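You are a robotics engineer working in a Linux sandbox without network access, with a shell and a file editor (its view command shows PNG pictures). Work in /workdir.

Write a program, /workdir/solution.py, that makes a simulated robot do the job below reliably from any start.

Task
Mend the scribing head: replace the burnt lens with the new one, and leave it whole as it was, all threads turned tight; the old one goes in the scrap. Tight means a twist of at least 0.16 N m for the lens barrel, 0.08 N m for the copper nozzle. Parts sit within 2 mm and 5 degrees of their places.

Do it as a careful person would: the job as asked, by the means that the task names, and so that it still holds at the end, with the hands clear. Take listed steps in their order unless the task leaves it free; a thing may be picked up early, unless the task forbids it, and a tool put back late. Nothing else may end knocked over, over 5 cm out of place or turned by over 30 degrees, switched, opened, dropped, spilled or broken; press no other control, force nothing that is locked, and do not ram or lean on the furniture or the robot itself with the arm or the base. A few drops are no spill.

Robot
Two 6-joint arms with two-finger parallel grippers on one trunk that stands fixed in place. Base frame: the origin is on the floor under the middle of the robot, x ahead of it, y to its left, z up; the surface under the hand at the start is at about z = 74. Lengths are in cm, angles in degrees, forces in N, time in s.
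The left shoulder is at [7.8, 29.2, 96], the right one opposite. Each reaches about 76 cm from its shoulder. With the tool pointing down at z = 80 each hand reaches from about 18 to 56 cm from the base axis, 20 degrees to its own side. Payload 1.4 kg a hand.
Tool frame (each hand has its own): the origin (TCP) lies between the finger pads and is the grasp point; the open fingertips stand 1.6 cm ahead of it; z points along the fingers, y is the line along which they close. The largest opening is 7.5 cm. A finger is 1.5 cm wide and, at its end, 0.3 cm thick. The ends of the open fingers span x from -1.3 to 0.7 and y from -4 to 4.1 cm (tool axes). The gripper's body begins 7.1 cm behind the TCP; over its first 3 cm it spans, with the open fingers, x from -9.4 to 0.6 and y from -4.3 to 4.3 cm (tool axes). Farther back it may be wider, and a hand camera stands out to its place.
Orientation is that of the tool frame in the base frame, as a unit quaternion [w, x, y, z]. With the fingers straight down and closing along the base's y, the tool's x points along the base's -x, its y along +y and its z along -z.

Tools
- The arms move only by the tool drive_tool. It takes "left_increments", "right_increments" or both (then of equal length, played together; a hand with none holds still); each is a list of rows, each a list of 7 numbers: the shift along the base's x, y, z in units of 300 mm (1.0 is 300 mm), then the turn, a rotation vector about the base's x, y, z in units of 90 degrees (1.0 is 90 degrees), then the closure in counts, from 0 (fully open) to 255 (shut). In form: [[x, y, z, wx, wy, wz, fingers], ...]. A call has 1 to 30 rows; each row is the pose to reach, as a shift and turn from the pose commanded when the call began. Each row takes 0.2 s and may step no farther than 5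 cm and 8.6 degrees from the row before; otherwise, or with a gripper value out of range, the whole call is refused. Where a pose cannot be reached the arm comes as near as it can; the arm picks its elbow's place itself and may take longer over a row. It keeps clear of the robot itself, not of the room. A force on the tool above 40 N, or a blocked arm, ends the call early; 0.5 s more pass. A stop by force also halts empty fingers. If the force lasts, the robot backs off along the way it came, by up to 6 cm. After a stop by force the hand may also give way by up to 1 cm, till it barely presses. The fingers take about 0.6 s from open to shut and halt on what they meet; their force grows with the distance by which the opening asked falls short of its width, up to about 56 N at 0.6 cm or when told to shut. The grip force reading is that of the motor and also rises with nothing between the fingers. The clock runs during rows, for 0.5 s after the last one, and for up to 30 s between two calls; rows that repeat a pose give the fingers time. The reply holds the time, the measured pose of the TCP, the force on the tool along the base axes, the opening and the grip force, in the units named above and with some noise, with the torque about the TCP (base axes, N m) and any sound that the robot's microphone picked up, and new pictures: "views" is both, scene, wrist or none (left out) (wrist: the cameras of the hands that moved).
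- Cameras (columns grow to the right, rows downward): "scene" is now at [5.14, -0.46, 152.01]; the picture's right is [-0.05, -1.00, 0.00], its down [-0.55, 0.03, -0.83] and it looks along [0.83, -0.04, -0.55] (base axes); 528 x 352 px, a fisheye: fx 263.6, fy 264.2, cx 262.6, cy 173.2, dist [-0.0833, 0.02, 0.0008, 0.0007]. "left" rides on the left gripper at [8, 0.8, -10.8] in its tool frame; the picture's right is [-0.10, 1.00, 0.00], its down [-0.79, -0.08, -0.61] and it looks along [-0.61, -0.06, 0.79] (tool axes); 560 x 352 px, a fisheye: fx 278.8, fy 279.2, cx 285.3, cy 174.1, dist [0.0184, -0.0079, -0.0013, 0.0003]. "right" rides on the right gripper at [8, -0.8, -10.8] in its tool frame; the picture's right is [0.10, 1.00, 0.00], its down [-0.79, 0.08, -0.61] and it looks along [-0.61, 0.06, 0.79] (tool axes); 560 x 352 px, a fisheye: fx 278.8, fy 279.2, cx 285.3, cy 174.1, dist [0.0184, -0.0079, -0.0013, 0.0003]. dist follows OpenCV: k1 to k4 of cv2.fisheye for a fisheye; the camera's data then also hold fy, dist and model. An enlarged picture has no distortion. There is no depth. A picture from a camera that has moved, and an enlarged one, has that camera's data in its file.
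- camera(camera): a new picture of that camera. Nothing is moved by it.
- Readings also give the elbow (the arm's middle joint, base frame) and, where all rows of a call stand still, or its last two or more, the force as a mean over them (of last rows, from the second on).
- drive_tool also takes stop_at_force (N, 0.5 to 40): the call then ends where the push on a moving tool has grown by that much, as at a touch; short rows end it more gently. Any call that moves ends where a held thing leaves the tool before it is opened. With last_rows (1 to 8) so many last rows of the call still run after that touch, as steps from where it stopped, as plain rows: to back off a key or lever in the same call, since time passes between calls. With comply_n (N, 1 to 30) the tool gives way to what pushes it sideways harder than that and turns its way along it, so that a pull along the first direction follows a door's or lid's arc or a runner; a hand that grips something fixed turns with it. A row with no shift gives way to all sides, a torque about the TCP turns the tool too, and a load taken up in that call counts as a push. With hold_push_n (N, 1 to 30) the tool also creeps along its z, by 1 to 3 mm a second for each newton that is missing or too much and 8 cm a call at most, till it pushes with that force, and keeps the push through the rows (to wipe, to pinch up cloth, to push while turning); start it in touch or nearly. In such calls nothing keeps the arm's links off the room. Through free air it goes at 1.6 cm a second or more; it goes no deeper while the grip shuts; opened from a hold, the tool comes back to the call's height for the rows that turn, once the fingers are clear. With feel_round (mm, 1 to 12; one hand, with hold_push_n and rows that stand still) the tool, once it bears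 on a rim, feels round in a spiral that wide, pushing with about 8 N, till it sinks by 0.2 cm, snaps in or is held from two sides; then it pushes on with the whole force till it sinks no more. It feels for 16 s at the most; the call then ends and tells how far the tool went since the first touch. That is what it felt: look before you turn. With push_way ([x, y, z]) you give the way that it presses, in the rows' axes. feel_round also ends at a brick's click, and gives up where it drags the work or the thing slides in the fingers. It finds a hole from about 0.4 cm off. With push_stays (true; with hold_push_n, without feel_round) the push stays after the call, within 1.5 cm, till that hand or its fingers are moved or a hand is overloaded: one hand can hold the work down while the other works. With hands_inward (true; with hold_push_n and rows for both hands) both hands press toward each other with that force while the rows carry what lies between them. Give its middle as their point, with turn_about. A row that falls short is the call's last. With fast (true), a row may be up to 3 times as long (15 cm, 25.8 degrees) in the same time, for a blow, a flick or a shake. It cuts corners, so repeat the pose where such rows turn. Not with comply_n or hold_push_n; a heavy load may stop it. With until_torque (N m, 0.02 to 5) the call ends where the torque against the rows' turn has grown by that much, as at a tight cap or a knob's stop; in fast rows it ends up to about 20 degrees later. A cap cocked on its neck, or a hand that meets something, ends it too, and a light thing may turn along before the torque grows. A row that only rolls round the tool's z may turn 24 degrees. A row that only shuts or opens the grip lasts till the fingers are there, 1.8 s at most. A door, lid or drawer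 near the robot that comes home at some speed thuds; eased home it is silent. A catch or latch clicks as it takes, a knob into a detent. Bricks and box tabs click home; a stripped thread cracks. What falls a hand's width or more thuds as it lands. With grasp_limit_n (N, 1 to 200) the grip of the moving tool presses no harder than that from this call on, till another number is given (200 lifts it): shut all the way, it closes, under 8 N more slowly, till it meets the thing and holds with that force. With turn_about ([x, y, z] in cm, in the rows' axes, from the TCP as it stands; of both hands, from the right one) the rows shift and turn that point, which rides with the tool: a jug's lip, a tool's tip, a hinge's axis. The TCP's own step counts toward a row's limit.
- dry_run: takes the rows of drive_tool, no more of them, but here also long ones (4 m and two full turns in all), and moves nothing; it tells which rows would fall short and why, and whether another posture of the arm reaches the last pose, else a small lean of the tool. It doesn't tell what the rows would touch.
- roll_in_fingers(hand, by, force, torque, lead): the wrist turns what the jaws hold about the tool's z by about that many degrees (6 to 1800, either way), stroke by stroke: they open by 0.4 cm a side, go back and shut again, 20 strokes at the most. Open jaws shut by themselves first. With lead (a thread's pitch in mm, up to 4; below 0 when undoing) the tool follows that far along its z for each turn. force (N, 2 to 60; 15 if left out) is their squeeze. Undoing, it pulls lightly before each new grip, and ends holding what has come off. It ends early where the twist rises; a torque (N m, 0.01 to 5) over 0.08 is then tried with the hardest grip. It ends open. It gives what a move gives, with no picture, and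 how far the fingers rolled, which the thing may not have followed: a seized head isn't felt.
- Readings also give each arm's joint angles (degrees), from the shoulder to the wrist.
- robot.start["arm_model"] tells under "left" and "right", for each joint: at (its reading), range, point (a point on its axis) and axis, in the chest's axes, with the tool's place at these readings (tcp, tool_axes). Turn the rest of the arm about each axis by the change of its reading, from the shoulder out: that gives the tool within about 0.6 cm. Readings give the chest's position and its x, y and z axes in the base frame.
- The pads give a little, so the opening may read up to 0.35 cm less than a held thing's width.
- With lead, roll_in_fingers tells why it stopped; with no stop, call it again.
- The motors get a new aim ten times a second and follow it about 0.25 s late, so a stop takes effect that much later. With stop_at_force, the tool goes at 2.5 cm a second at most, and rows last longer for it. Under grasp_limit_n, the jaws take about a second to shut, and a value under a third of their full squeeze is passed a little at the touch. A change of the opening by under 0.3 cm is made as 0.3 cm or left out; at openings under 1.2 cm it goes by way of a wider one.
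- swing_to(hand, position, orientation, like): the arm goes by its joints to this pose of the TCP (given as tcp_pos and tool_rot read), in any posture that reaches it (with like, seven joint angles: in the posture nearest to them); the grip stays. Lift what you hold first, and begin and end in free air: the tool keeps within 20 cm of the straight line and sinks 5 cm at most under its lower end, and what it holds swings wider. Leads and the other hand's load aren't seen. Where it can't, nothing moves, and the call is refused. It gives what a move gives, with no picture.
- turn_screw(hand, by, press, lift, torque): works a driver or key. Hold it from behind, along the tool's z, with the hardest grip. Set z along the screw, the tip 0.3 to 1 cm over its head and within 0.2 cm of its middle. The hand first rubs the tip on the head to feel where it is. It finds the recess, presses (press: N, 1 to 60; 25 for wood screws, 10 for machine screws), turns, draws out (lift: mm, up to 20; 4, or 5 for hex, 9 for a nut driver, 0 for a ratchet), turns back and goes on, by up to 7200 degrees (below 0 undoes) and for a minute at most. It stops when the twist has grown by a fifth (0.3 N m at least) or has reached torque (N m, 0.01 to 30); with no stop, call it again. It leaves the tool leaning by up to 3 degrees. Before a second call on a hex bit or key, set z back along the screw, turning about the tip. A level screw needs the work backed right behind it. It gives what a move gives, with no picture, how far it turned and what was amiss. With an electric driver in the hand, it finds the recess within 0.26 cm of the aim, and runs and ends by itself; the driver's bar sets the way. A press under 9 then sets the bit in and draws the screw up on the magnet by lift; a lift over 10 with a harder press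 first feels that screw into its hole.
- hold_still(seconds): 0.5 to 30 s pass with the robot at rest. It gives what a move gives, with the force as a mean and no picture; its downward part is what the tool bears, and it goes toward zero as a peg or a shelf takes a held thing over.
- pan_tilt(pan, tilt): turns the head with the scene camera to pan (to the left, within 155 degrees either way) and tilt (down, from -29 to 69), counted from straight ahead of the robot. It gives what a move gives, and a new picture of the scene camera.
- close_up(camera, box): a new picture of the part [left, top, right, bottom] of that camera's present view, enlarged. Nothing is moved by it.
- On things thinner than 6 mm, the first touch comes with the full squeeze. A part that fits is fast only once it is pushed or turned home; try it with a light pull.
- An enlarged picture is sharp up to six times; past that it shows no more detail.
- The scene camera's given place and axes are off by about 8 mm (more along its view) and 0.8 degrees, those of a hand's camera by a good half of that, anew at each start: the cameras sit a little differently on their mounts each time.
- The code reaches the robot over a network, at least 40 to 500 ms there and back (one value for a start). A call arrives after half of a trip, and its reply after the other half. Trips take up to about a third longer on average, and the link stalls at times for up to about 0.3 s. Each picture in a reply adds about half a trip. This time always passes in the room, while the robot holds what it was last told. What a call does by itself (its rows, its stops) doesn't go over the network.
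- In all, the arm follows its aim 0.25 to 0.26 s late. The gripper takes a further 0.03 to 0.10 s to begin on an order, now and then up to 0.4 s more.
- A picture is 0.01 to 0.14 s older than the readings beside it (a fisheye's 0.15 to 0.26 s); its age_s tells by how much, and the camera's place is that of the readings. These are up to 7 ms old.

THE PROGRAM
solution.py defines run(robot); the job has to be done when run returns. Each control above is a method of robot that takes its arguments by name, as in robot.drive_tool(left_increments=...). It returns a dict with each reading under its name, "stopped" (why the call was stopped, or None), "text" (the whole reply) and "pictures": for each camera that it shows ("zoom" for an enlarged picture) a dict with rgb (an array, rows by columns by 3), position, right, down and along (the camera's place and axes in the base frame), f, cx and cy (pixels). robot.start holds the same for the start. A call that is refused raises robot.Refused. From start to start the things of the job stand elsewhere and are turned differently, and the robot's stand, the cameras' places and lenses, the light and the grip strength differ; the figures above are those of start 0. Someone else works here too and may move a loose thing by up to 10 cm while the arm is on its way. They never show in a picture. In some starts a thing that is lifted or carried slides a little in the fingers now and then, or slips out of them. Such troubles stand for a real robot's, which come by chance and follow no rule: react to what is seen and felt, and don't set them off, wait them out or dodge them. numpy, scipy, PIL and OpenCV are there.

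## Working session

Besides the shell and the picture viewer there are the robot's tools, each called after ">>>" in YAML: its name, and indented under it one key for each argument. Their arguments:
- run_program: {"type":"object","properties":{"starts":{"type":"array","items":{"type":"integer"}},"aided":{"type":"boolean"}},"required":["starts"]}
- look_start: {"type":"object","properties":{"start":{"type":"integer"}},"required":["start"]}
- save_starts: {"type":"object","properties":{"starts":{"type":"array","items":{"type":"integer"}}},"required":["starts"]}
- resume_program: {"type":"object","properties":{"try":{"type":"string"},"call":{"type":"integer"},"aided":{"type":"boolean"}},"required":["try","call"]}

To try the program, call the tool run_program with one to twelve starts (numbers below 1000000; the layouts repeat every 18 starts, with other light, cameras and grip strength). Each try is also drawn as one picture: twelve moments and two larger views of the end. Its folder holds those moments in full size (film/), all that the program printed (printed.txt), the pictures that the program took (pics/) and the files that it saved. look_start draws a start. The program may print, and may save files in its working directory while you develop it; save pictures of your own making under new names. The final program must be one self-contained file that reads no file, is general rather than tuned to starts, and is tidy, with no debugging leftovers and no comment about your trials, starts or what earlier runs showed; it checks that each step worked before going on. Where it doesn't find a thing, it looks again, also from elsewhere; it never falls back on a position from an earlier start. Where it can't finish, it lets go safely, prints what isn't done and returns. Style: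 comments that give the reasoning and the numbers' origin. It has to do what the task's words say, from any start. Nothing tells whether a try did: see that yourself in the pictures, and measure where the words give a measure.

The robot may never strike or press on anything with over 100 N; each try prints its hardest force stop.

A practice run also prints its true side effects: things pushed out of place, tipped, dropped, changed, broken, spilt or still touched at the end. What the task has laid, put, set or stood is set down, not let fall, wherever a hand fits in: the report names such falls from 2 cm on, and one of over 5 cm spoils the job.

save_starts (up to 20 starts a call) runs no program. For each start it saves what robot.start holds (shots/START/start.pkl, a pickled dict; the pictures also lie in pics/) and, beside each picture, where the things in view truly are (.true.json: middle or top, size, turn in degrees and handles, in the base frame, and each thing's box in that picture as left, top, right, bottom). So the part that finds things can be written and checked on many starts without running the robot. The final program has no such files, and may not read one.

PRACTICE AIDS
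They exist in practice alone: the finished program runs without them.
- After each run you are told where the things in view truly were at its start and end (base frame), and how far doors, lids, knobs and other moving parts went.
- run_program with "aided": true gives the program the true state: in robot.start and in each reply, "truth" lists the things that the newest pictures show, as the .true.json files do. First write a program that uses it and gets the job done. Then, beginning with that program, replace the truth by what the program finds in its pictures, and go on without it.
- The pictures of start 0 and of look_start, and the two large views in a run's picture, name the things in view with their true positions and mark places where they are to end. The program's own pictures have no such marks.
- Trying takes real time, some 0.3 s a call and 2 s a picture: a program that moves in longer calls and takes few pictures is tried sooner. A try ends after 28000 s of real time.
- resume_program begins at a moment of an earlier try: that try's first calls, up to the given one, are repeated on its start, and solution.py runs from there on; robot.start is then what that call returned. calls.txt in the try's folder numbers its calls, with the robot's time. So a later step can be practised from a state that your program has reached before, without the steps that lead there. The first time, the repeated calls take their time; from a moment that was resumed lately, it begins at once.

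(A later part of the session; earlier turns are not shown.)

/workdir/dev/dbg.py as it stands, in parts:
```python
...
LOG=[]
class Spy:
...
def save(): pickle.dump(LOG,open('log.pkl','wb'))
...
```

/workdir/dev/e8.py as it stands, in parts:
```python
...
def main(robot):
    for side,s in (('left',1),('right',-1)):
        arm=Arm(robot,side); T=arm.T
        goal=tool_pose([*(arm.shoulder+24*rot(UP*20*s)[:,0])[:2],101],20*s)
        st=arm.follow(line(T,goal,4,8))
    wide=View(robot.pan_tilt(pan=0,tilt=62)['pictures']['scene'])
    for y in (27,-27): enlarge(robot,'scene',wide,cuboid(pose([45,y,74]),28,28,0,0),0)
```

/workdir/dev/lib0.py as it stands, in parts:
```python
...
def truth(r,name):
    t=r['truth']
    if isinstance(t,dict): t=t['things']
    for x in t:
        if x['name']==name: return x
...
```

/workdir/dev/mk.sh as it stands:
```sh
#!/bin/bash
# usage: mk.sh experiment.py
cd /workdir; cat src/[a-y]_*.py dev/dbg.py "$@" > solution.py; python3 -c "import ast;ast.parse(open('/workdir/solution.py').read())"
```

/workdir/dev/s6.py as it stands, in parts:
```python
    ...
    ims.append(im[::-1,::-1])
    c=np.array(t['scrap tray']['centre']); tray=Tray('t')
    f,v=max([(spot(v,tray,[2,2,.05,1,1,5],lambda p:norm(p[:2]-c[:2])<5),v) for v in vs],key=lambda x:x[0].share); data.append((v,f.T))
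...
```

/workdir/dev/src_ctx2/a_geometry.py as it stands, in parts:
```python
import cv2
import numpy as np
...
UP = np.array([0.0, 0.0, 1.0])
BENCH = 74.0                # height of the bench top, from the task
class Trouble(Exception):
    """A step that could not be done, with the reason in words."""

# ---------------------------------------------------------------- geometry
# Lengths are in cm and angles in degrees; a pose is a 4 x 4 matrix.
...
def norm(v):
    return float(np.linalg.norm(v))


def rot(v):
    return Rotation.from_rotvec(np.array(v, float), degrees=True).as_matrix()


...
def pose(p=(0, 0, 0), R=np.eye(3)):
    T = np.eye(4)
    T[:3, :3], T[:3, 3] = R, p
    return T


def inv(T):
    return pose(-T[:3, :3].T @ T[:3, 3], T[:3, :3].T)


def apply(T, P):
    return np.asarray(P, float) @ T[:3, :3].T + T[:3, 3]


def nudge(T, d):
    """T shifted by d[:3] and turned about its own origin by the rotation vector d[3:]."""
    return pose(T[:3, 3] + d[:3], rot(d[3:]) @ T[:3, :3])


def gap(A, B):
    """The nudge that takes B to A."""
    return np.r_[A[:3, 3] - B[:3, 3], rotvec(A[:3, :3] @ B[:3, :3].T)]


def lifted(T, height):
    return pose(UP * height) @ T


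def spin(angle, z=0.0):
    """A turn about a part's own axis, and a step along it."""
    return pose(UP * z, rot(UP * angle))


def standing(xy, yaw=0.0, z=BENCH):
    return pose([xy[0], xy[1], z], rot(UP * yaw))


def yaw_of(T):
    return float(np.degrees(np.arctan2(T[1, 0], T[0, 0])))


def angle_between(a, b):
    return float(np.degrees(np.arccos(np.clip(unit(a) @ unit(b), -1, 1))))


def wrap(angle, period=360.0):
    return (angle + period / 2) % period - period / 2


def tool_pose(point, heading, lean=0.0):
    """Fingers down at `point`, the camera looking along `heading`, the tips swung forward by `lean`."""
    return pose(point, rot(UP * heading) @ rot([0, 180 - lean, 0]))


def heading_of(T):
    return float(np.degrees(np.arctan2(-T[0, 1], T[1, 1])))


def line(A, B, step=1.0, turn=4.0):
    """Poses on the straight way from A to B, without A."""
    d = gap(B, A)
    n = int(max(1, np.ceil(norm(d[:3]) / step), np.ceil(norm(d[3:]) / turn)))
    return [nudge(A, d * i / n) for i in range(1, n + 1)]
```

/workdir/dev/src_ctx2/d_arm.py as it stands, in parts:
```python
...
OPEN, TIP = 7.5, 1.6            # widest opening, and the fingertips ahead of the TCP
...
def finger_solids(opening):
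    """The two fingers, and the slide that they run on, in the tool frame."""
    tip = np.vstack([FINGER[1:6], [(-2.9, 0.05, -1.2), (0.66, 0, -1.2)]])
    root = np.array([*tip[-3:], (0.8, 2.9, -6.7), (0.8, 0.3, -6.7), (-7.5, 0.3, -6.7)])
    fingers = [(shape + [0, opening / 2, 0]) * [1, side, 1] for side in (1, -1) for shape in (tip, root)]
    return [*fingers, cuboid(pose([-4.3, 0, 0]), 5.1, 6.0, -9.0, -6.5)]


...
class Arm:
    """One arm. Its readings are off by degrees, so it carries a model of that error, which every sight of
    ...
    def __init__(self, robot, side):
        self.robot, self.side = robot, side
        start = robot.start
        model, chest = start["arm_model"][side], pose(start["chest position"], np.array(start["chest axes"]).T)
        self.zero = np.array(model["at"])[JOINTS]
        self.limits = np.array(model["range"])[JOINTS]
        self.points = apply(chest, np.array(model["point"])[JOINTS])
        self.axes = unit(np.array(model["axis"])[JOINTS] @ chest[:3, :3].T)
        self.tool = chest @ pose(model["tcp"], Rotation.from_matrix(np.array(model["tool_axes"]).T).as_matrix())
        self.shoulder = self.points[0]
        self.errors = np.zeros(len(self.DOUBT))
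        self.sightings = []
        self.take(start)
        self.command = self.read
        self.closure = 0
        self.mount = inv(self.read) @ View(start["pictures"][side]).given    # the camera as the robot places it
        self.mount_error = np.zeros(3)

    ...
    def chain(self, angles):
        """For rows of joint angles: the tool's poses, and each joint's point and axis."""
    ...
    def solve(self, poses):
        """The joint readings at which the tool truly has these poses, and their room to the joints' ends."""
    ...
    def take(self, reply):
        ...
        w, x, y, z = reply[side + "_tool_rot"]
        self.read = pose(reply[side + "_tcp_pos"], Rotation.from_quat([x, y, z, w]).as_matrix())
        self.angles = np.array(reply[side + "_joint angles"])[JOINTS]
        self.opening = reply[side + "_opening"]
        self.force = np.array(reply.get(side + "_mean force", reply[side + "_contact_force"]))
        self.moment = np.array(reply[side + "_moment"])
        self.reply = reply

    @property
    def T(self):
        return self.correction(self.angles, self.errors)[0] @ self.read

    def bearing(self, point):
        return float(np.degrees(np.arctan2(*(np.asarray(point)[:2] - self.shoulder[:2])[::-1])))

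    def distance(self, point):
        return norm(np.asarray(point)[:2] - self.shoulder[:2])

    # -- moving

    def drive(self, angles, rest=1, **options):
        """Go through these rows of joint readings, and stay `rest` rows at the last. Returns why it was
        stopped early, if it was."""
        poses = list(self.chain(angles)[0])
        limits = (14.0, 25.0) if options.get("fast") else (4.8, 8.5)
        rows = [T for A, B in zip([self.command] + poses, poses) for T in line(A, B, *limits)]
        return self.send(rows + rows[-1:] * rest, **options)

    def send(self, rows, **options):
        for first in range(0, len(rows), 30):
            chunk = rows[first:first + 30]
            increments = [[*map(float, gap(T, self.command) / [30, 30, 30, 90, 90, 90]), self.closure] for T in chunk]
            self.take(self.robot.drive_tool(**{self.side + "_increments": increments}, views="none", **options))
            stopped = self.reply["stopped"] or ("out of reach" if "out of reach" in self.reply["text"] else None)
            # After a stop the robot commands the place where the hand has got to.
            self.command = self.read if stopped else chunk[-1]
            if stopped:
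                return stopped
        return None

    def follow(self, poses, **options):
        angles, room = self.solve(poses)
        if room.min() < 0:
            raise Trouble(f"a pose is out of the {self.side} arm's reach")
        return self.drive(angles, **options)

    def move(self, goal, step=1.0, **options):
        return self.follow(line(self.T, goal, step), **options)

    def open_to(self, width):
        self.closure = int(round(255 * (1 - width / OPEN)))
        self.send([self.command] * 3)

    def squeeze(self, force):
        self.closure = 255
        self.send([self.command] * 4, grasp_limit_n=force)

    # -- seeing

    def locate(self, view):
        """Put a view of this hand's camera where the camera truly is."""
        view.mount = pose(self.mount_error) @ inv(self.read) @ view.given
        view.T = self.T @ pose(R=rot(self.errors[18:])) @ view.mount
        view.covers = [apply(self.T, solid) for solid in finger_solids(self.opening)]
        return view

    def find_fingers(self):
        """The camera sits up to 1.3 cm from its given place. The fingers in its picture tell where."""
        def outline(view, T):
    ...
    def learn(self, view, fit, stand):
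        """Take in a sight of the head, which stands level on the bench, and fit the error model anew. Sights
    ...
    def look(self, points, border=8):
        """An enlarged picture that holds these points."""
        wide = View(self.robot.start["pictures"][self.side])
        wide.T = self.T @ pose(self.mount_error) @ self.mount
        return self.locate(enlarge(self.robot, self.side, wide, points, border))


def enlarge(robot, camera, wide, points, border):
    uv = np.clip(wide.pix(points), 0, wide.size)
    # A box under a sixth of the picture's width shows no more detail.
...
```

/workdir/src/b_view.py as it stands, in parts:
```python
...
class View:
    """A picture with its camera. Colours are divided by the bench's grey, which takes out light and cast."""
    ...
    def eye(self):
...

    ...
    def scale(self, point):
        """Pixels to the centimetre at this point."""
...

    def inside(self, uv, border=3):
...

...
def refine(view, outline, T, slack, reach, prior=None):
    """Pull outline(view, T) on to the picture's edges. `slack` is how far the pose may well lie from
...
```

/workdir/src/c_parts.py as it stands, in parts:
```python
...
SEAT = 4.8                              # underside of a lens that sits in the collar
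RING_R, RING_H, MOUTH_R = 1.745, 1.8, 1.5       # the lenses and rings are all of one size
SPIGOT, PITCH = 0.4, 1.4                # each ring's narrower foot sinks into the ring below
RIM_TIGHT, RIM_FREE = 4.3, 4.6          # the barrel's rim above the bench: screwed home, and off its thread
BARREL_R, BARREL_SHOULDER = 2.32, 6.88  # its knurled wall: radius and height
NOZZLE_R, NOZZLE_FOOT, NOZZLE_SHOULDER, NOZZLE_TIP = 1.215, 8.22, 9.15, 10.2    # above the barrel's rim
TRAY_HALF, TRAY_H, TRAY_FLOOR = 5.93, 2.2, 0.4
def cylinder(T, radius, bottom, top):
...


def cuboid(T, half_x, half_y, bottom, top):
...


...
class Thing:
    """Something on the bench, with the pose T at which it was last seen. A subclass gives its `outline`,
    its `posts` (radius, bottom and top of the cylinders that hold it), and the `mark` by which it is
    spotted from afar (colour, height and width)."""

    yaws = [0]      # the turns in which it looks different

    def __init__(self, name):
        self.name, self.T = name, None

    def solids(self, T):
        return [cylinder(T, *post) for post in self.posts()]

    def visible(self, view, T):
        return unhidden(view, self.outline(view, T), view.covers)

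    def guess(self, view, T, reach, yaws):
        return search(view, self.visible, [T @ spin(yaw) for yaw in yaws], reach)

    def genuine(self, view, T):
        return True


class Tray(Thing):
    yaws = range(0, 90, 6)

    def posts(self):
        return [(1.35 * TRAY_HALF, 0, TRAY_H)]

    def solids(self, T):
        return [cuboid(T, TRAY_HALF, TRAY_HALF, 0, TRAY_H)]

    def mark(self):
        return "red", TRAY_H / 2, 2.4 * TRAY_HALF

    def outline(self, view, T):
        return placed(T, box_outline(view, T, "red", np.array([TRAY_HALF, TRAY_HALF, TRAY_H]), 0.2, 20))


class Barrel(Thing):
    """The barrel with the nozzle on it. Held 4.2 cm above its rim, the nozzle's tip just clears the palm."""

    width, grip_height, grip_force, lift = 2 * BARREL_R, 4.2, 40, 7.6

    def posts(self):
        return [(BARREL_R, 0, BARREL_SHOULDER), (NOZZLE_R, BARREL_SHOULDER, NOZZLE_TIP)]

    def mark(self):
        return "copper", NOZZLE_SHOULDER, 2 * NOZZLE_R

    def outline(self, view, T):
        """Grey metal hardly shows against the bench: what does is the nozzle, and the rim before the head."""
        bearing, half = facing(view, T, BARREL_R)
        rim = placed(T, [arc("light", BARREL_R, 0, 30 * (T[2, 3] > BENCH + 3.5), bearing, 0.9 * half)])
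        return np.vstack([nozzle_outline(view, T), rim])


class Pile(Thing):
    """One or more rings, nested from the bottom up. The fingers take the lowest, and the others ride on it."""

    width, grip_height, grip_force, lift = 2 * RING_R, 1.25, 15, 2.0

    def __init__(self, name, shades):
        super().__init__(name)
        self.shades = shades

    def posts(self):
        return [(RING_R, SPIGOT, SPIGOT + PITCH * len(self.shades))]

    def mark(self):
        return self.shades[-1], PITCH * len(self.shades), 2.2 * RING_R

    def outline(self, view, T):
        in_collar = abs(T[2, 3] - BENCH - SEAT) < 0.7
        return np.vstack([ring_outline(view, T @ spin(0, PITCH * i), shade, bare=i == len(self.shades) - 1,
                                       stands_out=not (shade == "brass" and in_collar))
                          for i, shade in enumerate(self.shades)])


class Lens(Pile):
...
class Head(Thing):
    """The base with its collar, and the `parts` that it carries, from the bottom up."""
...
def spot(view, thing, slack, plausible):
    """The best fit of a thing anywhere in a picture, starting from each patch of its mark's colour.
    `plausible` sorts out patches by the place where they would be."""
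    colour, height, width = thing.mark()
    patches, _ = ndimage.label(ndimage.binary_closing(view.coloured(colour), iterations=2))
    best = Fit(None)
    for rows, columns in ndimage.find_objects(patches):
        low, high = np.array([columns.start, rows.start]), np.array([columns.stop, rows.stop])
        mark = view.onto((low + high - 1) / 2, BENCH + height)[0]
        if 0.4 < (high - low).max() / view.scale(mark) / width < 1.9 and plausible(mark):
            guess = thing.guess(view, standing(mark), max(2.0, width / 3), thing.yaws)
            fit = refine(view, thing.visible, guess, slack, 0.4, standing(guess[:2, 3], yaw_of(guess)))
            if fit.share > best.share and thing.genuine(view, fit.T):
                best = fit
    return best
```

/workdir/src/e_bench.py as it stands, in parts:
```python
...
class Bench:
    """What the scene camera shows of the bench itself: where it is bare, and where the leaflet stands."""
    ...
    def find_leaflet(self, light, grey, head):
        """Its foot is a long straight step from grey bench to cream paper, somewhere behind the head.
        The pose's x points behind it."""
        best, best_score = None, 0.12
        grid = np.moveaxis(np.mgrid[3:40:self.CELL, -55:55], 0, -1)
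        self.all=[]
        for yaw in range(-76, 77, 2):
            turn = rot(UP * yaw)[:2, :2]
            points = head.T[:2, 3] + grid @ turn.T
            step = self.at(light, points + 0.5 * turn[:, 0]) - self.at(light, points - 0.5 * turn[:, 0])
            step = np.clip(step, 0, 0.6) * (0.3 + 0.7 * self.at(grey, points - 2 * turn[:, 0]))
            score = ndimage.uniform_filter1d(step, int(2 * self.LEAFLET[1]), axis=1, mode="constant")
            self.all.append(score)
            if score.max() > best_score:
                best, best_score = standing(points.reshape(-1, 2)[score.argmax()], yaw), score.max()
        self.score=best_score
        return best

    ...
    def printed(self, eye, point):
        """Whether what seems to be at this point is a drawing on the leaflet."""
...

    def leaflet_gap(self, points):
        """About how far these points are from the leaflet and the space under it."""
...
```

```bash
cd /workdir; python3 - <<'E'
s=open('/workdir/src/e_bench.py').read()
s=s.replace("        self.all=[]\n","").replace("            self.all.append(score)\n","").replace("        self.score=best_score\n","").replace("best, best_score = None, 0.12","best, best_score = None, 0.15")
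open('/workdir/src/e_bench.py','w').write(s)

s=open('/workdir/src/a_geometry.py').read()
s=s.replace('''# ---------------------------------------------------------------- geometry''','''class Slipped(Trouble):
    """A part has left the fingers."""


# ---------------------------------------------------------------- geometry''')
s=s.replace('''def line(A, B, step=1.0, turn=4.0):''','''def holding(height, lean, back=0.0):
    """A hold, that is an upright part's pose in the tool frame: the pads, 1 cm ahead of the TCP, lie
    `height` above its underside and `back` short of its axis."""
    return inv(backed(tool_pose([-back, 0, height], 0, lean), 1.0))


def held_at(place, hold, heading):
    """The tool's pose that has a part at `place`, turned about the part's axis to this heading."""
    return place @ spin(heading - heading_of(place @ inv(hold))) @ inv(hold)


def backed(T, distance):
    return T @ pose([0, 0, -distance])


def line(A, B, step=1.0, turn=8.0):''')
open('/workdir/src/a_geometry.py','w').write(s)

s=open('/workdir/src/d_arm.py').read()
s=s.replace("        self.closure = 0\n","        self.closure = 0\n        self.load = None\n")
a=s.index("    def drive("); b=s.index("    # -- seeing")
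s=s[:a]+'''    def send(self, rows, **options):
        """Command these poses, as the robot reads them. Returns why it stopped early, if it did."""
        for first in range(0, len(rows), 30):
            chunk = rows[first:first + 30]
            increments = [[*map(float, gap(T, self.command) / [30, 30, 30, 90, 90, 90]), self.closure] for T in chunk]
            self.take(self.robot.drive_tool(**{self.side + "_increments": increments}, views="none", **options))
            stopped = self.reply["stopped"]
            # After a stop the robot commands the place where the hand has got to.
            self.command = self.read if stopped else chunk[-1]
            if self.load and self.opening < self.load.width - 0.8:
                raise Slipped(f"the {self.load.name} slipped out of the fingers")
            if stopped:
                return stopped
        return None

    def follow(self, poses, touching=False, rest=1, **options):
        """Go through these poses and stay `rest` rows at the last. In free air, the place where the hand
        comes to rest counts as commanded from then on, which takes out the joints' sag and friction."""
        angles, room = self.solve(poses)
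        if room.min() < 0:
            raise Trouble(f"a pose is out of the {self.side} arm's reach")
        poses = list(self.chain(angles)[0])
        limits = (14.0, 25.0) if options.get("fast") else (4.8, 8.5)
        rows = [T for A, B in zip([self.command] + poses, poses) for T in line(A, B, *limits)]
        stopped = self.send(rows + rows[-1:] * rest, **options)
        if not touching:
            self.command = self.read
        return stopped

    def move(self, goal, step=1.0, **options):
        return self.follow(line(self.T, goal, step), **options)

    def settle(self, goal, tolerance=0.06, step=1.0):
        """Move, and make up for what the hand falls short."""
        for _ in range(3):
            stopped = self.move(goal, step)
            if stopped or norm(self.T[:3, 3] - goal[:3, 3]) < tolerance:
                return stopped
        return None

    def open_to(self, width):
        self.load = None
        closure = int(round(255 * (1 - width / OPEN)))
        if closure != self.closure:
            self.closure = closure
            self.send([self.command] * 3)

    def squeeze(self, force, width):
        """Shut the fingers. Whether they have met something this wide; the pads give up to 0.35 cm."""
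        self.closure = 255
        for _ in range(2):      # the gripper is sometimes late
            self.send([self.command] * 4, grasp_limit_n=force)
            if self.opening < width + 0.15:
                break
        return width - 0.45 < self.opening < width + 0.15

'''+s[b:]
s=s.replace('''        return self.locate(enlarge(self.robot, self.side, wide, points, border))
''','''        return self.locate(enlarge(self.robot, self.side, wide, points, border))

    def glance(self):
        return self.locate(View(self.robot.camera(camera=self.side)["pictures"][self.side]))
''')
open('/workdir/src/d_arm.py','w').write(s)

s=open('/workdir/src/c_parts.py').read()
s=s.replace('''    def solids(self, T):
        return [cylinder(T, *post) for post in self.posts()]
''','''    @property
    def height(self):
        return max(top for _, _, top in self.posts())

    def solids(self, T):
        return [cylinder(T, *post) for post in self.posts()]
''')
open('/workdir/src/c_parts.py','w').write(s)
E
cat > src/f_plan.py <<'E'
# ---------------------------------------------------------------- keeping clear

SHELF = np.array([17.3, 45.0, 86.3])    # the robot's own shelf as dry_run shows it: front, half width, top
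HEADINGS = np.arange(-104, 105, 8)      # from the bearing of a place; the wrist rolls 118 degrees either way


def hand_cloud(opening, load=None):
    """Balls (x, y, z, radius) that fill the hand, the camera's line of sight and the load, in the tool frame."""
    points = np.vstack([(2 * solid[:, None] + solid).reshape(-1, 3) / 3 for solid in finger_solids(opening)])
    points = points[np.unique(np.round(points / 1.5), axis=0, return_index=True)[1]]
    if load:
        points = np.vstack([points, *load.solids(load.hold)])
    camera = [(8.9, 0, -12, 2.2), (4.5, 0, -13, 2), (6, 0, -8, 0.5), (4, 0, -5, 0.5)]
    return np.vstack([np.c_[points, np.zeros(len(points))], camera, [(-4.3, 0, z, 4.5) for z in (-13, -18, -23)]])


class Planner:
    """Finds poses and ways for one hand that are within reach and clear of these things."""

    def __init__(self, arm, bench, things, opening, load=None):
        self.arm, self.bench, self.cloud = arm, bench, hand_cloud(opening, load)
        self.posts = [(*thing.T[:2, 3], radius, thing.T[2, 3] + top) for thing in things for radius, _, top in thing.posts()]
        self.posts.append((*arm.shoulder[:2], 7, 125))      # the arm's own root and upper arm

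    def clearance(self, poses):
        poses = np.array(poses)
        points = (self.cloud[:, :3] @ poses[:, :3, :3].transpose(0, 2, 1) + poses[:, None, :3, 3]).reshape(-1, 3)
        x, y, z = points.T
        # The fingertips have to come close to the bench, so it counts as 1.5 cm farther off.
        gaps = [z - BENCH + 1.5, self.bench.leaflet_gap(points), (np.c_[x, np.abs(y), z] - SHELF).max(1)]
        gaps += [np.maximum(np.hypot(x - px, y - py) - radius, z - top) for px, py, radius, top in self.posts]
        return (np.min(gaps, axis=0).reshape(len(poses), -1) - self.cloud[:, 3]).min(1)

    def costs(self, place, hold, back=0.0, rise=0.0):
        """For each heading, how awkward it is to have this hold on a part at `place`, to back off from
        there and to lift it. Returns the headings and their costs, infinite where it can't be done."""
        headings = self.arm.bearing(place[:3, 3]) + HEADINGS
        grips = [held_at(place, hold, heading) for heading in headings]
        poses = [*grips, *(backed(T, back) for T in grips), *(lifted(T, rise) for T in grips)]
        clearance = self.clearance(poses).reshape(3, -1).min(0)
        room = self.arm.solve(poses)[1].reshape(3, -1).min(0)
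        costs = np.abs(HEADINGS) / 150 + 2 * np.maximum(0, 2 - clearance) + np.maximum(0, 15 - room) / 8
        return headings, np.where((clearance > 0.4) & (room > 3), costs, np.inf)

    def best(self, *arguments):
        headings, costs = self.costs(*arguments)
        return costs.min(), headings[costs.argmin()]

    def swing(self, A, B, step):
        """A straight way on which the hand turns about the vertical in the sense that its wrist allows."""
        def heading(T):
            bearing = self.arm.bearing(T[:3, 3])
            return bearing + wrap(heading_of(T) - bearing)

        turn = heading(B) - heading(A)
        rest = gap(pose(B[:3, 3], rot(-UP * turn) @ B[:3, :3]), A)
        count = int(np.ceil(max(1, norm(rest[:3]) / step, (abs(turn) + norm(rest[3:])) / 8)))
        return [nudge(nudge(A, rest * share), np.r_[0, 0, 0, UP * turn * share]) for share in np.arange(1, count + 1) / count]

    def route(self, goal, step):
        """Poses from where the hand is to the goal: straight, or else the shortest of many ways by two corners."""
        start = self.arm.T
        need = min(1.5, *self.clearance([start, goal])) - 0.15

        def passable(poses):
            return self.clearance(poses).min() > need and self.arm.solve(poses)[1].min() > 0.5

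        straight = self.swing(start, goal, step)
        if passable(straight):
            return straight
        asides = [np.zeros(3)] + [radius * rot(UP * angle)[:, 0] for radius in (5, 11) for angle in range(0, 360, 45)]
        ways = []
        for rise in (0, 2.5, 5, 8, 11, 15):
            corners = []
            for end in (start, goal):
                level = min(start[2, 3], goal[2, 3]) + rise
                options = [pose(aside) @ lifted(end, max(0, level - end[2, 3])) for aside in asides]
                legs = [nudge(end, gap(corner, end) * share) for corner in options for share in (0.25, 0.5, 0.75, 1)]
                good = (self.clearance(legs) > need) & (self.arm.solve(legs)[1] > 0.5)
                corners.append([corner for corner, free in zip(options, good.reshape(-1, 4).all(1)) if free])
            for A, B in itertools.product(*corners):
                places = np.array([start, A, B, goal])[:, :3, 3]
                ways.append((np.linalg.norm(np.diff(places, axis=0), axis=1).sum(), A, B))
        for _, A, B in sorted(ways, key=lambda way: way[0]):
            if passable(self.swing(A, B, 3)):
                # The hand trails its command by a row or so: a pause at the corners keeps it from cutting them.
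                return [*line(start, A, step), A, *self.swing(A, B, step), B, *line(B, goal, step)]
        raise Trouble("no clear way for the hand")


E
cat > src/g_place.py <<'E'
# ---------------------------------------------------------------- finding things and going to them

# How far a thing's pose may lie from what is expected (cm, then degrees).
STANDING = [2, 2, 0.25, 0.8, 0.8, 5]
FROM_AFAR = [2, 2, 0.05, 1, 1, 5]
FREE = [0.5, 0.5, 0.5, 3, 3, 1]
SEEN = 0.6      # the share of its outline that shows a thing: look-alikes and chance get to about 0.5


class Workplace:
    """The two arms, the things that stand on the bench, and the means to see and reach them."""

    def __init__(self, robot):
        self.robot = robot
        self.arms = [Arm(robot, side) for side in ("left", "right")]
        self.arm = self.arms[0]
        self.things = []
        self.bench = self.overview = None

    # -- moving

    def planner(self, opening, but=(), load=None):
        things = [thing for thing in self.things if thing not in but and thing.T is not None]
        return Planner(self.arm, self.bench, things, opening, load)

    def travel(self, goal):
        arm = self.arm
        stopped = arm.follow(self.planner(arm.opening, load=arm.load).route(goal, 2.0 if arm.load else 3.0))
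        if stopped:
            raise Trouble(f"the hand was {stopped}")

    def stand_back(self):
        """Take the hand up and out to its side, where it hides nothing from the scene camera."""
        arm = self.arm
        out = np.copysign(20, arm.shoulder[1])
        goal = tool_pose([*(arm.shoulder + 24 * rot(UP * out)[:, 0])[:2], 101], out)
        if self.bench:
            self.travel(goal)
        else:
            arm.move(goal, 4)

    # -- looking

    def look(self, *things, margin=0.3):
        """An enlarged picture of these things from the hand."""
        if self.arm.load:
            self.arm.load.T = self.arm.T @ self.arm.load.hold
        points = np.vstack([solid for thing in things for solid in thing.solids(thing.T)])
        return self.arm.look(np.vstack([points + margin * step for step in (*np.eye(3), *-np.eye(3))]))

    def shaded(self, view, thing):
        """The view with all that stands before this thing as covers."""
        def distance(thing):
            return norm(apply(thing.T, UP * thing.height) - view.eye)

        others = [other for other in (*self.things, self.arm.load)
                  if other and other is not thing and other.T is not None and distance(other) < distance(thing)]
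        solids = [solid for other in others for solid in other.solids(other.T)]
        view = copy.copy(view)
        view.covers = view.covers + [solid for solid in solids if apply(inv(view.T), solid)[:, 2].min() > 1]
        return view

    def fit(self, view, thing, reach, slack=STANDING, yaws=(0,)):
        """Fit a thing within `reach` of its pose, and keep the new pose if it is there."""
        view = self.shaded(view, thing)
        guess = thing.guess(view, thing.T, reach, yaws)
        prior = thing.T if slack is FREE else standing(guess[:2, 3], yaw_of(guess), round(thing.T[2, 3], 3))
        fit = refine(view, thing.visible, guess, slack, 0.3, prior)
        if fit.share > SEEN:
            thing.T = fit.T
        return fit.share > SEEN

    def see(self, thing, reach):
        yaws = (0, -6, 6, -12, 12) if len(thing.yaws) > 1 else (0,)
        return self.fit(self.look(thing, margin=reach), thing, reach, yaws=yaws)

    def scan(self, views, things, slack):
        """Seek these things all over these views; those that were not found."""
        missing = list(things)
        for view in views:
            for thing in list(missing):
                def plausible(point):
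                    near = thing.T is None or norm((point - thing.T[:3, 3])[:2]) < 25
                    return near and not (self.bench and self.bench.printed(view.eye, point))

                fit = spot(view, thing, slack, plausible)
                if fit.share > thing.sure:
                    thing.T = fit.T
                    missing.remove(thing)
            if not missing:
                break
        return missing

    def scene_views(self):
        """Enlarged, overlapping pictures of the bench from the scene camera, the middle ones first."""
        for y in (-24, 24, -60, 60):
            view = enlarge(self.robot, "scene", self.overview, cuboid(standing((46, y)), 28, 31, 0, 0), 0)
            view.T = pose([*self.bench.shift, 0]) @ view.T if self.bench else view.T
            view.covers = [cuboid(pose([SHELF[0] - 6, 0, 0]), 5, SHELF[1], SHELF[2] - 1, SHELF[2] - 1)]
            yield view

    def hand_views(self, places):
        """Wide pictures from the hand, of each place from up to three sides."""
        hold = holding(17, 5, 8)
        for place in places:
            headings, costs = self.planner(self.arm.opening).costs(place, hold)
            headings = headings[np.isfinite(costs)]
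            for heading in np.unique(np.percentile(headings, [10, 50, 90], method="nearest")) if len(headings) else ():
                self.travel(held_at(place, hold, heading))
                yield self.arm.glance()

    def seek(self, thing):
        """A thing is not where it should be: look round, then with the scene camera, then from other sides."""
        if not self.scan([self.arm.glance()], [thing], STANDING):
            return
        self.stand_back()
        if not self.scan(self.scene_views(), [thing], FROM_AFAR):
            return
        places = [standing(each.T[:2, 3]) for each in (thing, *self.things) if each.T is not None]
        if self.scan(self.hand_views(places), [thing], STANDING):
            raise Trouble(f"the {thing.name} is nowhere to be seen")

    def calibrate(self, head):
        """Look at the head from several sides, to learn by how much this arm's readings are off."""
        arm, before = self.arm, head.T
        arm.open_to(OPEN)
        stand, wanted = 0, [(15, 50), (15, 100), (15, 0), (0, 50)]      # lean, and place in the range of headings
        for _ in range(8):
            lean, place = wanted[0]
            for hold in (holding(17, lean, 7), holding(15, lean + 12, 9), holding(13, lean + 24, 11)):
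                headings, costs = self.planner(OPEN).costs(head.T, hold)
                if (costs < 3).any():
                    break
            else:
                raise Trouble("the head is out of reach")
            headings = headings[costs < 3]
            self.travel(held_at(head.T, hold, np.percentile(headings, 10 + 0.8 * place, method="nearest")))
            if not arm.mount_error.any():
                arm.find_fingers()
            # At first the camera may point 6 degrees off and lie 2 cm beside its place.
            reach = 2.0 if arm.sightings else 4.5
            view = self.look(head, margin=reach / 2)
            guess = head.guess(view, head.T, reach, range(-8, 9, 4))
            fit = refine(view, head.visible, guess, [2, 2, 2, 5, 5, 5], 0.4)
            if fit.share < 0.75:
                self.seek(head)
                stand += 1
                continue
            stand += int(len(arm.sightings) > 1 and norm(fit.T[:2, 3] - head.T[:2, 3]) > 1)
            seen = arm.learn(view, fit, stand)
            head.T = standing(seen[:2, 3], yaw_of(seen))
            wanted.pop(0)
            if not wanted:
                break
        else:
            raise Trouble("the head can't be seen clearly from the hand")
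        # The scene camera errs alike for all things, unless it was the head that has been moved.
        shift = (head.T - before)[:2, 3]
        if stand == 0 and norm(shift) < 4:
            self.bench.shift += shift
            for thing in self.things:
                if thing is not head and thing.T is not None:
                    thing.T = pose([*shift, 0]) @ thing.T


E
sed -i 's/^import cv2$/import copy\nimport itertools\n\nimport cv2/' src/a_geometry.py
python3 - <<'E'
s=open('/workdir/src/c_parts.py').read()
s=s.replace("    yaws = [0]      # the turns in which it looks different\n","    yaws = [0]      # the turns in which it looks different\n    sure = 0.75     # the share of its outline that tells it from all else in a picture\n")
s=s.replace("    yaws = range(0, 90, 6)\n","    yaws = range(0, 90, 6)\n    sure = 0.4      # its label breaks the outline, and nothing else is so large and red\n")
open('/workdir/src/c_parts.py','w').write(s)
E
```

```text
(no output)
```

```bash
cd /workdir; python3 - <<'E'
s=open('/workdir/src/g_place.py').read()
s=s.replace("round(thing.T[2, 3], 3))","thing.floor)")
s=s.replace("for y in (-24, 24, -60, 60):","for y in (-21, 21, -60, 60):").replace("28, 31, 0, 0), 0)","28, 32, 0, 0), 0)")
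open('/workdir/src/g_place.py','w').write(s)
s=open('/workdir/src/c_parts.py').read()
s=s.replace("        self.name, self.T = name, None\n","        self.name, self.T = name, None\n        self.floor = BENCH      # what it stands on\n        self.hold = None        # its pose in the tool frame, while it is held\n")
s=s.replace("        if 0.4 < (high - low).max() / view.scale(mark) / width < 1.9 and plausible(mark):",
"""        whole = view.inside(np.array([low, high])).all()
        if whole and 0.4 < (high - low).max() / view.scale(mark) / width < 1.9 and plausible(mark):""")
s=s.replace("    width, grip_height, grip_force, lift = 2 * BARREL_R, 4.2, 40, 7.6\n","""    width, grip_height, grip_force = 2 * BARREL_R, 4.2, 45
    depth = SEAT + SPIGOT + 4 * PITCH - RIM_FREE        # how far it goes down over the stack
""")
s=s.replace("    width, grip_height, grip_force, lift = 2 * RING_R, 1.25, 15, 2.0\n","    width, grip_height, grip_force, depth = 2 * RING_R, 1.25, 15, SPIGOT\n")
open('/workdir/src/c_parts.py','w').write(s)
E
cat > src/h_job.py <<'E'
# ---------------------------------------------------------------- the job

LEANS = {15: 0.0, 24: 0.6, 6: 0.8, 32: 1.5, -6: 2.0, 39: 2.5}     # and their cost; at 15 the TCP is under the wrist
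LIFT = 1.5              # parts are carried this far above what they come off
THREAD = 1080           # the barrel's thread is three turns long, at 1 mm a turn


class Job(Workplace):
    def __init__(self, robot):
        super().__init__(robot)
        self.burnt, self.new = Lens("burnt lens", True), Lens("new lens", False)
        self.rings, self.barrel = Pile("rings", ["white", "red", "blue"]), Barrel("barrel")
        self.head, self.tray = Head("head", [self.burnt, self.rings, self.barrel]), Tray("scrap tray")
        self.things = [self.head, self.tray, self.new]
        self.undone = 0.0       # degrees by which the barrel is unscrewed

    def survey(self):
        for self.arm in self.arms:
            self.stand_back()
        self.overview = View(self.robot.pan_tilt(pan=0, tilt=62)["pictures"]["scene"])
        first, second = itertools.tee(self.scene_views())
        if self.scan(first, [self.head], FROM_AFAR):
            raise Trouble("the head is nowhere to be seen")
        self.bench = Bench(self.overview, self.head)
        missing = self.scan(second, [self.tray, self.new], FROM_AFAR)
        self.arm = min(self.arms, key=lambda arm: arm.distance(self.head.T[:3, 3]))
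        self.calibrate(self.head)
        for thing in missing:
            self.seek(thing)

    # -- gripping

    @staticmethod
    def standoff(thing, height):
        """How far the hand backs off from a grip at this height to have its fingertips clear of the thing."""
        return thing.height - height + 3.2

    def reach_for(self, thing, height, width, choose):
        """Bring the open fingers round a thing at this height, with the lean and heading that `choose`
        gives for its place. It is looked at from above and again between the fingers: it may have been moved."""
        arm, back = self.arm, self.standoff(thing, height)
        arm.open_to(min(OPEN, width + 2.6))
        for _ in range(5):
            lean, heading = choose()
            hold, planned = holding(height, lean), thing.T
            self.travel(backed(held_at(planned, hold, heading), back))
            if not self.see(thing, 2.5):
                self.seek(thing)
            elif norm((thing.T - planned)[:3, 3]) < 2.5:
                grip, planned = held_at(thing.T, hold, heading), thing.T
                stopped = arm.follow(line(arm.T, backed(grip, back)) + line(backed(grip, back), grip, 1.5))
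                if not stopped and self.see(thing, 0.8) and norm((thing.T - planned)[:3, 3]) < 0.8:
                    if norm((held_at(thing.T, hold, heading) - arm.T)[:3, 3]) > 0.1:
                        arm.settle(held_at(thing.T, hold, heading), 0.1)
                    return hold, heading
                arm.move(backed(arm.T, back), 2)
        raise Trouble(f"the fingers can't be brought round the {thing.name}")

    def let_go(self, thing, height, width):
        self.arm.open_to(min(OPEN, width + 1.8))
        self.arm.move(backed(self.arm.T, self.standoff(thing, height)), 2)

    def see_load(self, view):
        """Measure how the part lies in the fingers now, since it may have slid."""
        part = self.arm.load
        if not (self.fit(view, part, 0.4, FREE) or self.fit(view, part, 1.5, FREE)):
            return False
        part.hold = inv(self.arm.T) @ part.T
        return True

    # -- carrying

    def places(self, part, goal):
        """Poses at which a part could be put on the head, in the tray or on the bench, with their costs."""
        if goal is self.head:
            return [(0.0, goal.T @ spin(0, goal.seat(part)))]
        if goal is self.tray:
            # 2 cm off its middle, the opening fingers still clear its walls.
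            return [(0.2 * norm(xy), goal.T @ pose([*xy, TRAY_FLOOR])) for xy in itertools.product((-2, 0, 2), repeat=2)]
        # On bare bench, handy for the arm, and with room for the hand beside each other thing.
        xy = self.head.T[:2, 3] + np.mgrid[-28:29:2, -28:29:2].reshape(2, -1).T
        room = self.bench.at(self.bench.room, xy)
        costs = np.where(room > 3.2, 0.4 * np.maximum(0, 5.5 - room), np.inf)
        costs += 0.08 * np.linalg.norm(xy - self.head.T[:2, 3], axis=1)
        costs += 0.2 * np.maximum(0, np.abs(np.linalg.norm(xy - self.arm.shoulder[:2], axis=1) - 36) - 9)
        for thing in self.things:
            if thing is not part:
                apart = np.linalg.norm(xy - thing.T[:2, 3], axis=1)
                costs += np.where(apart > thing.posts()[0][0] + 4.5, 0.35 * np.maximum(0, 13 - apart), np.inf)
        return [(costs[i], standing(xy[i])) for i in np.argsort(costs)[:24:2] if np.isfinite(costs[i])]

    def rise(self, part, goal):
        """From how high a part is lowered to its place."""
        return LIFT + (part.depth if goal is self.head else TRAY_H - TRAY_FLOOR if goal is self.tray else 0.5)

    def best_place(self, part, hold, goal):
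        """The cost, pose and heading of the best way to put a part down with this hold."""
        planner, best = self.planner(part.width + 1.8, but=(part, goal)), (np.inf, None, None)
        for cost, place in sorted(self.places(part, goal), key=lambda each: each[0]):
            if cost < best[0]:
                more, heading = planner.best(place, hold, self.standoff(part, part.grip_height), self.rise(part, goal))
                best = (cost + more, place, heading) if cost + more < best[0] else best
        return best

    def pick(self, part, goal):
        """Take a part off the head or the bench, with a lean that also suits where it is to go."""
        arm, head = self.arm, self.head
        owner = head if part in head.parts else part
        seat = head.seat(part) if owner is head else 0.0
        height, rise = seat + part.grip_height, self.rise(part, head if owner is head else None)

        def choose():
            planner, best = self.planner(part.width + 2.6, but=[owner]), (np.inf, None, None)
            for lean, cost in LEANS.items():
                more, heading = planner.best(owner.T, holding(height, lean), self.standoff(owner, height), rise)
                if cost + more < best[0]:
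                    cost += more + self.best_place(part, holding(part.grip_height, lean), goal)[0]
                    best = (cost, lean, heading) if cost < best[0] else best
            if best[1] is None:
                raise Trouble(f"the {part.name} is out of reach")
            return best[1:]

        self.reach_for(owner, height, part.width, choose)
        part.T = owner.T @ spin(0, seat)
        if not arm.squeeze(part.grip_force, part.width):
            self.let_go(owner, height, part.width)
            raise Trouble(f"the fingers did not shut on the {part.name}")
        (head.parts if owner is head else self.things).remove(part)
        arm.load, part.hold = part, inv(arm.T) @ part.T
        start = arm.T
        if owner is head:
            # Nothing else may come along, as the base would on a thread that still holds.
            arm.move(lifted(start, 1.0), 0.4)
            view = self.look(head, part)
            self.see_load(view)
            if self.fit(view, head, 1.2, FREE) and head.T[2, 3] > BENCH + 0.6:
                arm.move(start, 0.4)
                head.T = standing(head.T[:2, 3], yaw_of(head.T))
                head.parts.append(part)
                self.let_go(head, height, part.width)
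                raise Trouble(f"the {part.name} is still fast")
        arm.move(lifted(start, rise), 0.8)

    def touch_down(self, goal):
        """Lower the hand to about `goal`, till it stays 0.15 cm above its command: 3 N on these soft joints."""
        for depth in (0.25, 0.55, 0.85):
            self.arm.move(lifted(goal, -depth), 0.3, touching=True, rest=2)
            if gap(self.arm.read, self.arm.command)[2] > 0.15:
                break

    def set_down(self, part, goal):
        """Stand the held part in the tray, or on the bench if `goal` is None."""
        arm = self.arm
        for _ in range(4):
            _, place, heading = self.best_place(part, part.hold, goal)
            if place is None:
                raise Trouble(f"no place to set the {part.name} down")
            self.travel(held_at(lifted(place, self.rise(part, goal)), part.hold, heading))
            if goal is None:
                break
            planned = goal.T
            if not self.see(goal, 2.5):
                self.seek(goal)
            elif norm((goal.T - planned)[:3, 3]) < 3:
                place = goal.T @ inv(planned) @ place
                break
        else:
            raise Trouble(f"the {goal.name} can't be seen from the hand")
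        self.see_load(self.look(part, margin=1))
        arm.move(held_at(lifted(place, 0.7), part.hold, heading))
        self.touch_down(held_at(place, part.hold, heading))
        part.T, part.floor = place, BENCH + TRAY_FLOOR * (goal is self.tray)
        self.things.append(part)
        self.let_go(part, part.grip_height, part.width)
        if not self.see(part, 1.0):
            raise Trouble(f"the {part.name} does not stand where it was set down")

    def off_seat(self, part):
        """Look at a part over the head. Its shift from its seat, and its tilt, or None if either is not seen."""
        view = self.look(self.head, part)
        seen = self.see_load(view) if self.arm.load else self.fit(view, part, 0.6, FREE)
        self.things.append(part)
        seen = seen and (self.fit(view, self.head, 0.6) or self.fit(view, self.head, 2.5, yaws=range(-12, 13, 6)))
        self.things.pop()
        if not seen:
            return None
        T = inv(self.places(part, self.head)[0][1]) @ part.T
        return T[:3, 3], angle_between(T[:3, 2], UP)

    def put_on(self, part):
        """Put the held part on the head: line it up just above by sight, lower it, and see that it sits."""
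        arm, head = self.arm, self.head

        def above(height):
            return held_at(lifted(self.places(part, head)[0][1], height), part.hold, heading)

        for _ in range(4):
            _, place, heading = self.best_place(part, part.hold, head)
            if place is None:
                raise Trouble("the head is out of reach")
            self.travel(above(self.rise(part, head)))
            if self.off_seat(part) is None:
                self.seek(head)
            elif norm((self.places(part, head)[0][1] - place)[:3, 3]) < 3:
                break
        else:
            raise Trouble(f"the {part.name} and the head can't be seen together")
        for _ in range(4):
            for _ in range(3):
                arm.settle(above(part.depth + 0.25), 0.05, 0.6)
                off = self.off_seat(part)
                if off and norm(off[0][:2]) < 0.08:
                    break
            for height in np.arange(part.depth - 0.7, 0.5, -2.2):
                arm.move(above(height), 0.5, touching=True)
                if gap(arm.read, arm.command)[2] > 0.4:
                    break
            else:
                arm.move(above(-0.2), 0.2, touching=True, rest=2)
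                off = self.off_seat(part)
                if off and abs(off[0][2]) < 0.17 and norm(off[0][:2]) < 0.2:
                    break
            arm.move(lifted(arm.T, 0.5), 0.5)
        else:
            raise Trouble(f"the {part.name} won't go on to its seat")
        self.let_go(part, part.grip_height, part.width)
        off = self.off_seat(part)
        head.parts.append(part)
        if not (off and abs(off[0][2]) < 0.2 and norm(off[0][:2]) < 0.2 and off[1] < 4):
            raise Trouble(f"the {part.name} does not sit right")

    def carry(self, part, goal):
        self.pick(part, goal)
        if goal is self.head:
            self.put_on(part)
        else:
            self.set_down(part, goal)

    # -- threads

    def take_hold(self, height, width, clockwise):
        """Bring the fingers round the head's axis for turning. The hold, and the headings between which
        the hand can turn there, the first being the one to start from."""
        runs = []

        def choose():
            planner = self.planner(width + 1.6, but=[self.head])
            best = None
            for lean in (15, 24, 32, 6):
                hold = holding(height, lean)
                headings, costs = planner.costs(self.head.T, hold)
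                labels, count = ndimage.label(costs < 3)
                hovers = planner.costs(self.head.T, hold, self.standoff(self.head, height))[1] < 3
                for label in range(1, count + 1):
                    run, starts = headings[labels == label], headings[(labels == label) & hovers]
                    if len(starts) and (best is None or len(run) > len(best[1]) + 3):
                        best = lean, run, starts[-1 if clockwise else 0]
            if best is None:
                raise Trouble("the head is out of reach")
            runs.append(best[1][::-1] if clockwise else best[1])
            return best[0], best[2]

        hold, heading = self.reach_for(self.head, height, width, choose)
        return hold, heading, runs[-1][0], runs[-1][-1]

    def turn(self, hold, start, end, press=0.0, step=15, **options):
        """Turn the hand about the head's axis. Each cm of `press` is 22 N on these soft joints."""
        headings = np.linspace(start, end, int(np.ceil(abs(end - start) / step)) + 1)
        poses = [held_at(lifted(self.head.T, -press), hold, heading) for heading in headings]
        return self.arm.follow(poses, fast=step > 8, **options)

    def shift_grip(self, hold, start, end, width):
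        """Open, turn back, and centre the fingers on the head again."""
        self.arm.open_to(width + 1.6)
        self.turn(hold, start, end, step=20)
        yaw = yaw_of(self.head.T)
        if not self.fit(self.look(self.head), self.head, 0.8, yaws=range(-40, 41, 5)):
            raise Trouble("the head can't be seen between the fingers")
        self.arm.settle(held_at(self.head.T, hold, end), 0.12)
        return wrap(yaw_of(self.head.T) - yaw)

    def grip(self, force, width):
        if not self.arm.squeeze(force, width):
            raise Trouble("the fingers did not shut on the head's thread")

    def unscrew(self):
        """The head stands loose, so the hand presses it down while it turns: 18 N to break the thread
        loose, which takes 0.25 N m, and 4 N after that."""
        head, width, height = self.head, self.barrel.width, self.head.rim + self.barrel.grip_height + 0.1
        hold, heading, first, last = self.take_hold(height, width, clockwise=False)
        while self.undone < THREAD + 60:
            stuck = self.undone < 20
            end = min(last, heading + (30 if stuck else THREAD + 70 - self.undone))
            self.grip(56 if stuck else 35, width)
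            if stuck:
                self.turn(hold, heading, heading, 0.8, touching=True, rest=2)
            self.turn(hold, heading, end, 0.8 if stuck else 0.2, 5 if stuck else 15, touching=True)
            self.turn(hold, end, end, touching=True, rest=0) if stuck else None
            self.undone += end - heading
            head.rim = min(RIM_FREE, RIM_TIGHT + self.undone / 3600)
            if self.undone < THREAD + 60:
                heading = first
                self.undone -= self.shift_grip(hold, end, heading, width)
        self.let_go(head, height, width)

    def twist(self, hold, start, end, torque, press):
        """Turn on in small steps till the wrist reads this torque twice. Returns the heading if it does."""
        step = torque / 0.3     # the wrist winds up by 0.15 N m a degree: so half of the torque at a step
        self.turn(hold, start, start, press, touching=True, rest=2)
        for heading in np.arange(start - step, end, -step):
            self.turn(hold, heading, heading, press, touching=True)
            if self.arm.moment[2] > torque:
                self.turn(hold, heading, heading, press, touching=True, rest=0)
                if self.arm.moment[2] > torque:
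                    return heading
        return None

    def screw_on(self):
        head, width, height = self.head, self.barrel.width, RIM_TIGHT + self.barrel.grip_height + 0.2
        hold, heading, first, last = self.take_hold(height, width, clockwise=True)
        self.undone = THREAD
        while self.undone > -720:
            self.grip(30, width)
            stopped = self.turn(hold, heading, last, 0.3, touching=True, until_torque=0.12)
            end = last + wrap(heading_of(self.arm.T) - last)
            self.undone -= heading - end
            head.rim = max(RIM_TIGHT, RIM_TIGHT + self.undone / 3600)
            heading = max(end, last + 50) if stopped else first
            self.undone -= self.shift_grip(hold, end, heading, width)
            if stopped:
                self.grip(56, width)
                end = self.twist(hold, heading, heading - 36, 0.55, 0.85)
                self.turn(hold, *[heading_of(self.arm.T)] * 2, touching=True)
                if end is not None:
                    break
                self.shift_grip(hold, heading - 36, first, width)
                heading = first
        else:
            raise Trouble("the barrel does not come tight")
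        self.let_go(head, height, width)

    def tighten_nozzle(self):
        head, width, height = self.head, 2 * NOZZLE_R, RIM_TIGHT + NOZZLE_FOOT + 0.75
        hold, heading, first, last = self.take_hold(height, width, clockwise=True)
        self.grip(56, width)
        end = self.twist(hold, heading, heading - 12, 0.22, 0.3)
        self.turn(hold, *[heading_of(self.arm.T)] * 2, touching=True)
        self.let_go(head, height, width)
        if end is None:
            raise Trouble("the nozzle does not come tight")

    def work(self):
        self.survey()
        self.unscrew()
        self.carry(self.barrel, None)
        self.carry(self.rings, None)
        self.carry(self.burnt, self.tray)
        self.carry(self.new, self.head)
        self.carry(self.rings, self.head)
        self.carry(self.barrel, self.head)
        self.screw_on()
        self.tighten_nozzle()
        self.stand_back()


E
cat > dev/trace.py <<'E'
# ---- development tracing
import functools, traceback
DBG=open('dbg.txt','w',buffering=1); DEPTH=[0]; SPY=[None]
def say(*a): print(f'{len(LOG)-1:4d}'+' '*(1+DEPTH[0]),*a,file=DBG)
def _nm(a): return ' '.join(x.name for x in a if hasattr(x,'name'))
def _wrap(cls,name,after=None,quiet=False):
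    f=getattr(cls,name)
    def g(self,*a,**k):
        if not quiet: say(name,_nm(a),'t',SPY[0].last.get('clock')); DEPTH[0]+=1
        try: r=f(self,*a,**k)
        except Trouble as e:
            if not quiet: say('!!',e)
            raise
        finally:
            if not quiet: DEPTH[0]-=1
        if after: after(self,r,*a,**k)
        return r
    setattr(cls,name,g)
def _truth(job,*a,**k):
    say('  TRUE','; '.join(f"{n} {t['centre']} y{t['yaw']:.0f} t{t['tilt']}" for n,t in SPY[0].truth.items() if 'centre' in t and any(w in n for w in('head','lens','ring','window')) and 'coaster' not in n))
_refine=refine; LASTFIT=[None]
def refine(*a,**k):
    LASTFIT[0]=_refine(*a,**k); return LASTFIT[0]
_fit=Workplace.fit; FITS=[]
def fit(self,view,thing,reach,*a,**k):
    T0=thing.T; r=_fit(self,view,thing,reach,*a,**k); f=LASTFIT[0]
    say('fit',thing.name,f'{f.share:.2f}','d',gap(f.T,T0),'at',f.T[:3,3])
    v=self.shaded(view,thing); FITS.append((len(LOG)-1,thing.name,f.share,v.T,thing.visible(v,f.T),f.T,T0,v.covers,[p.name for p in getattr(thing,'parts',[])],getattr(thing,'rim',0)))
    return r
Workplace.fit=fit
def _sent(arm,r,rows,**k):
    if r or 'short' in arm.reply['text'] or 'sound' in arm.reply['text'] or 'heard' in arm.reply['text']: say('TEXT',[l for l in arm.reply['text'].split('\n') if l and not l.startswith(('left_','right_','chest','head pan','clock','left joints','right joints'))])
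_wrap(Arm,'send',_sent,True)
def _followed(arm,r,poses,**k):
    if k.get('touching'): say('touch lag',gap(arm.read,arm.command),'F',arm.force,'M',arm.moment[2],'hd',round(heading_of(arm.T),1),'z',arm.T[2,3].round(2))
    elif norm(gap(arm.T,poses[-1])[:3])>0.35: say('miss',gap(arm.T,poses[-1]))
_wrap(Arm,'follow',_followed,True)
_wrap(Arm,'squeeze',lambda arm,r,*a:say('squeeze',a,r,arm.opening),True)
_wrap(Arm,'find_fingers',lambda arm,r:say('fingers',r,arm.mount_error),True)
_wrap(Arm,'learn',lambda arm,r,v,f,s:say('learn',f'{f.share:.2f}',s,'pred',gap(r,f.T),'at',r[:3,3],'trust',arm.trust),True)
_wrap(Planner,'route',lambda p,r,goal,step:say('route',len(r),'to',goal[:3,3],'hd',round(heading_of(goal)),'lean',round(angle_between(goal[:3,2],-UP)),'clear',p.clearance(r).min().round(1)),True)
_wrap(Job,'off_seat',lambda j,r,p:say('off',r),True)
_wrap(Workplace,'scan',lambda j,r,v,things,s:say('scan',[(t.name,None if t in r else t.T[:3,3].round(1).tolist()) for t in things]),True)
for _n in 'survey calibrate seek pick set_down put_on unscrew screw_on tighten_nozzle'.split():
    if hasattr(Job,_n): _wrap(Job,_n,None if _n in('seek','calibrate','pick') else _truth)
def traced(robot,main,**k):
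    robot=SPY[0]=Spy(robot,**k)
    try: main(robot)
    except Exception: 
        print(traceback.format_exc()[-700:]); say(traceback.format_exc())
    finally: save(); pickle.dump(FITS,open('fits.pkl','wb'))
E
cat > dev/r1.py <<'E'
def run(robot):
    traced(robot,lambda robot:Job(robot).work())
E
dev/mk.sh dev/trace.py dev/r1.py
```

```text
(no output)
```

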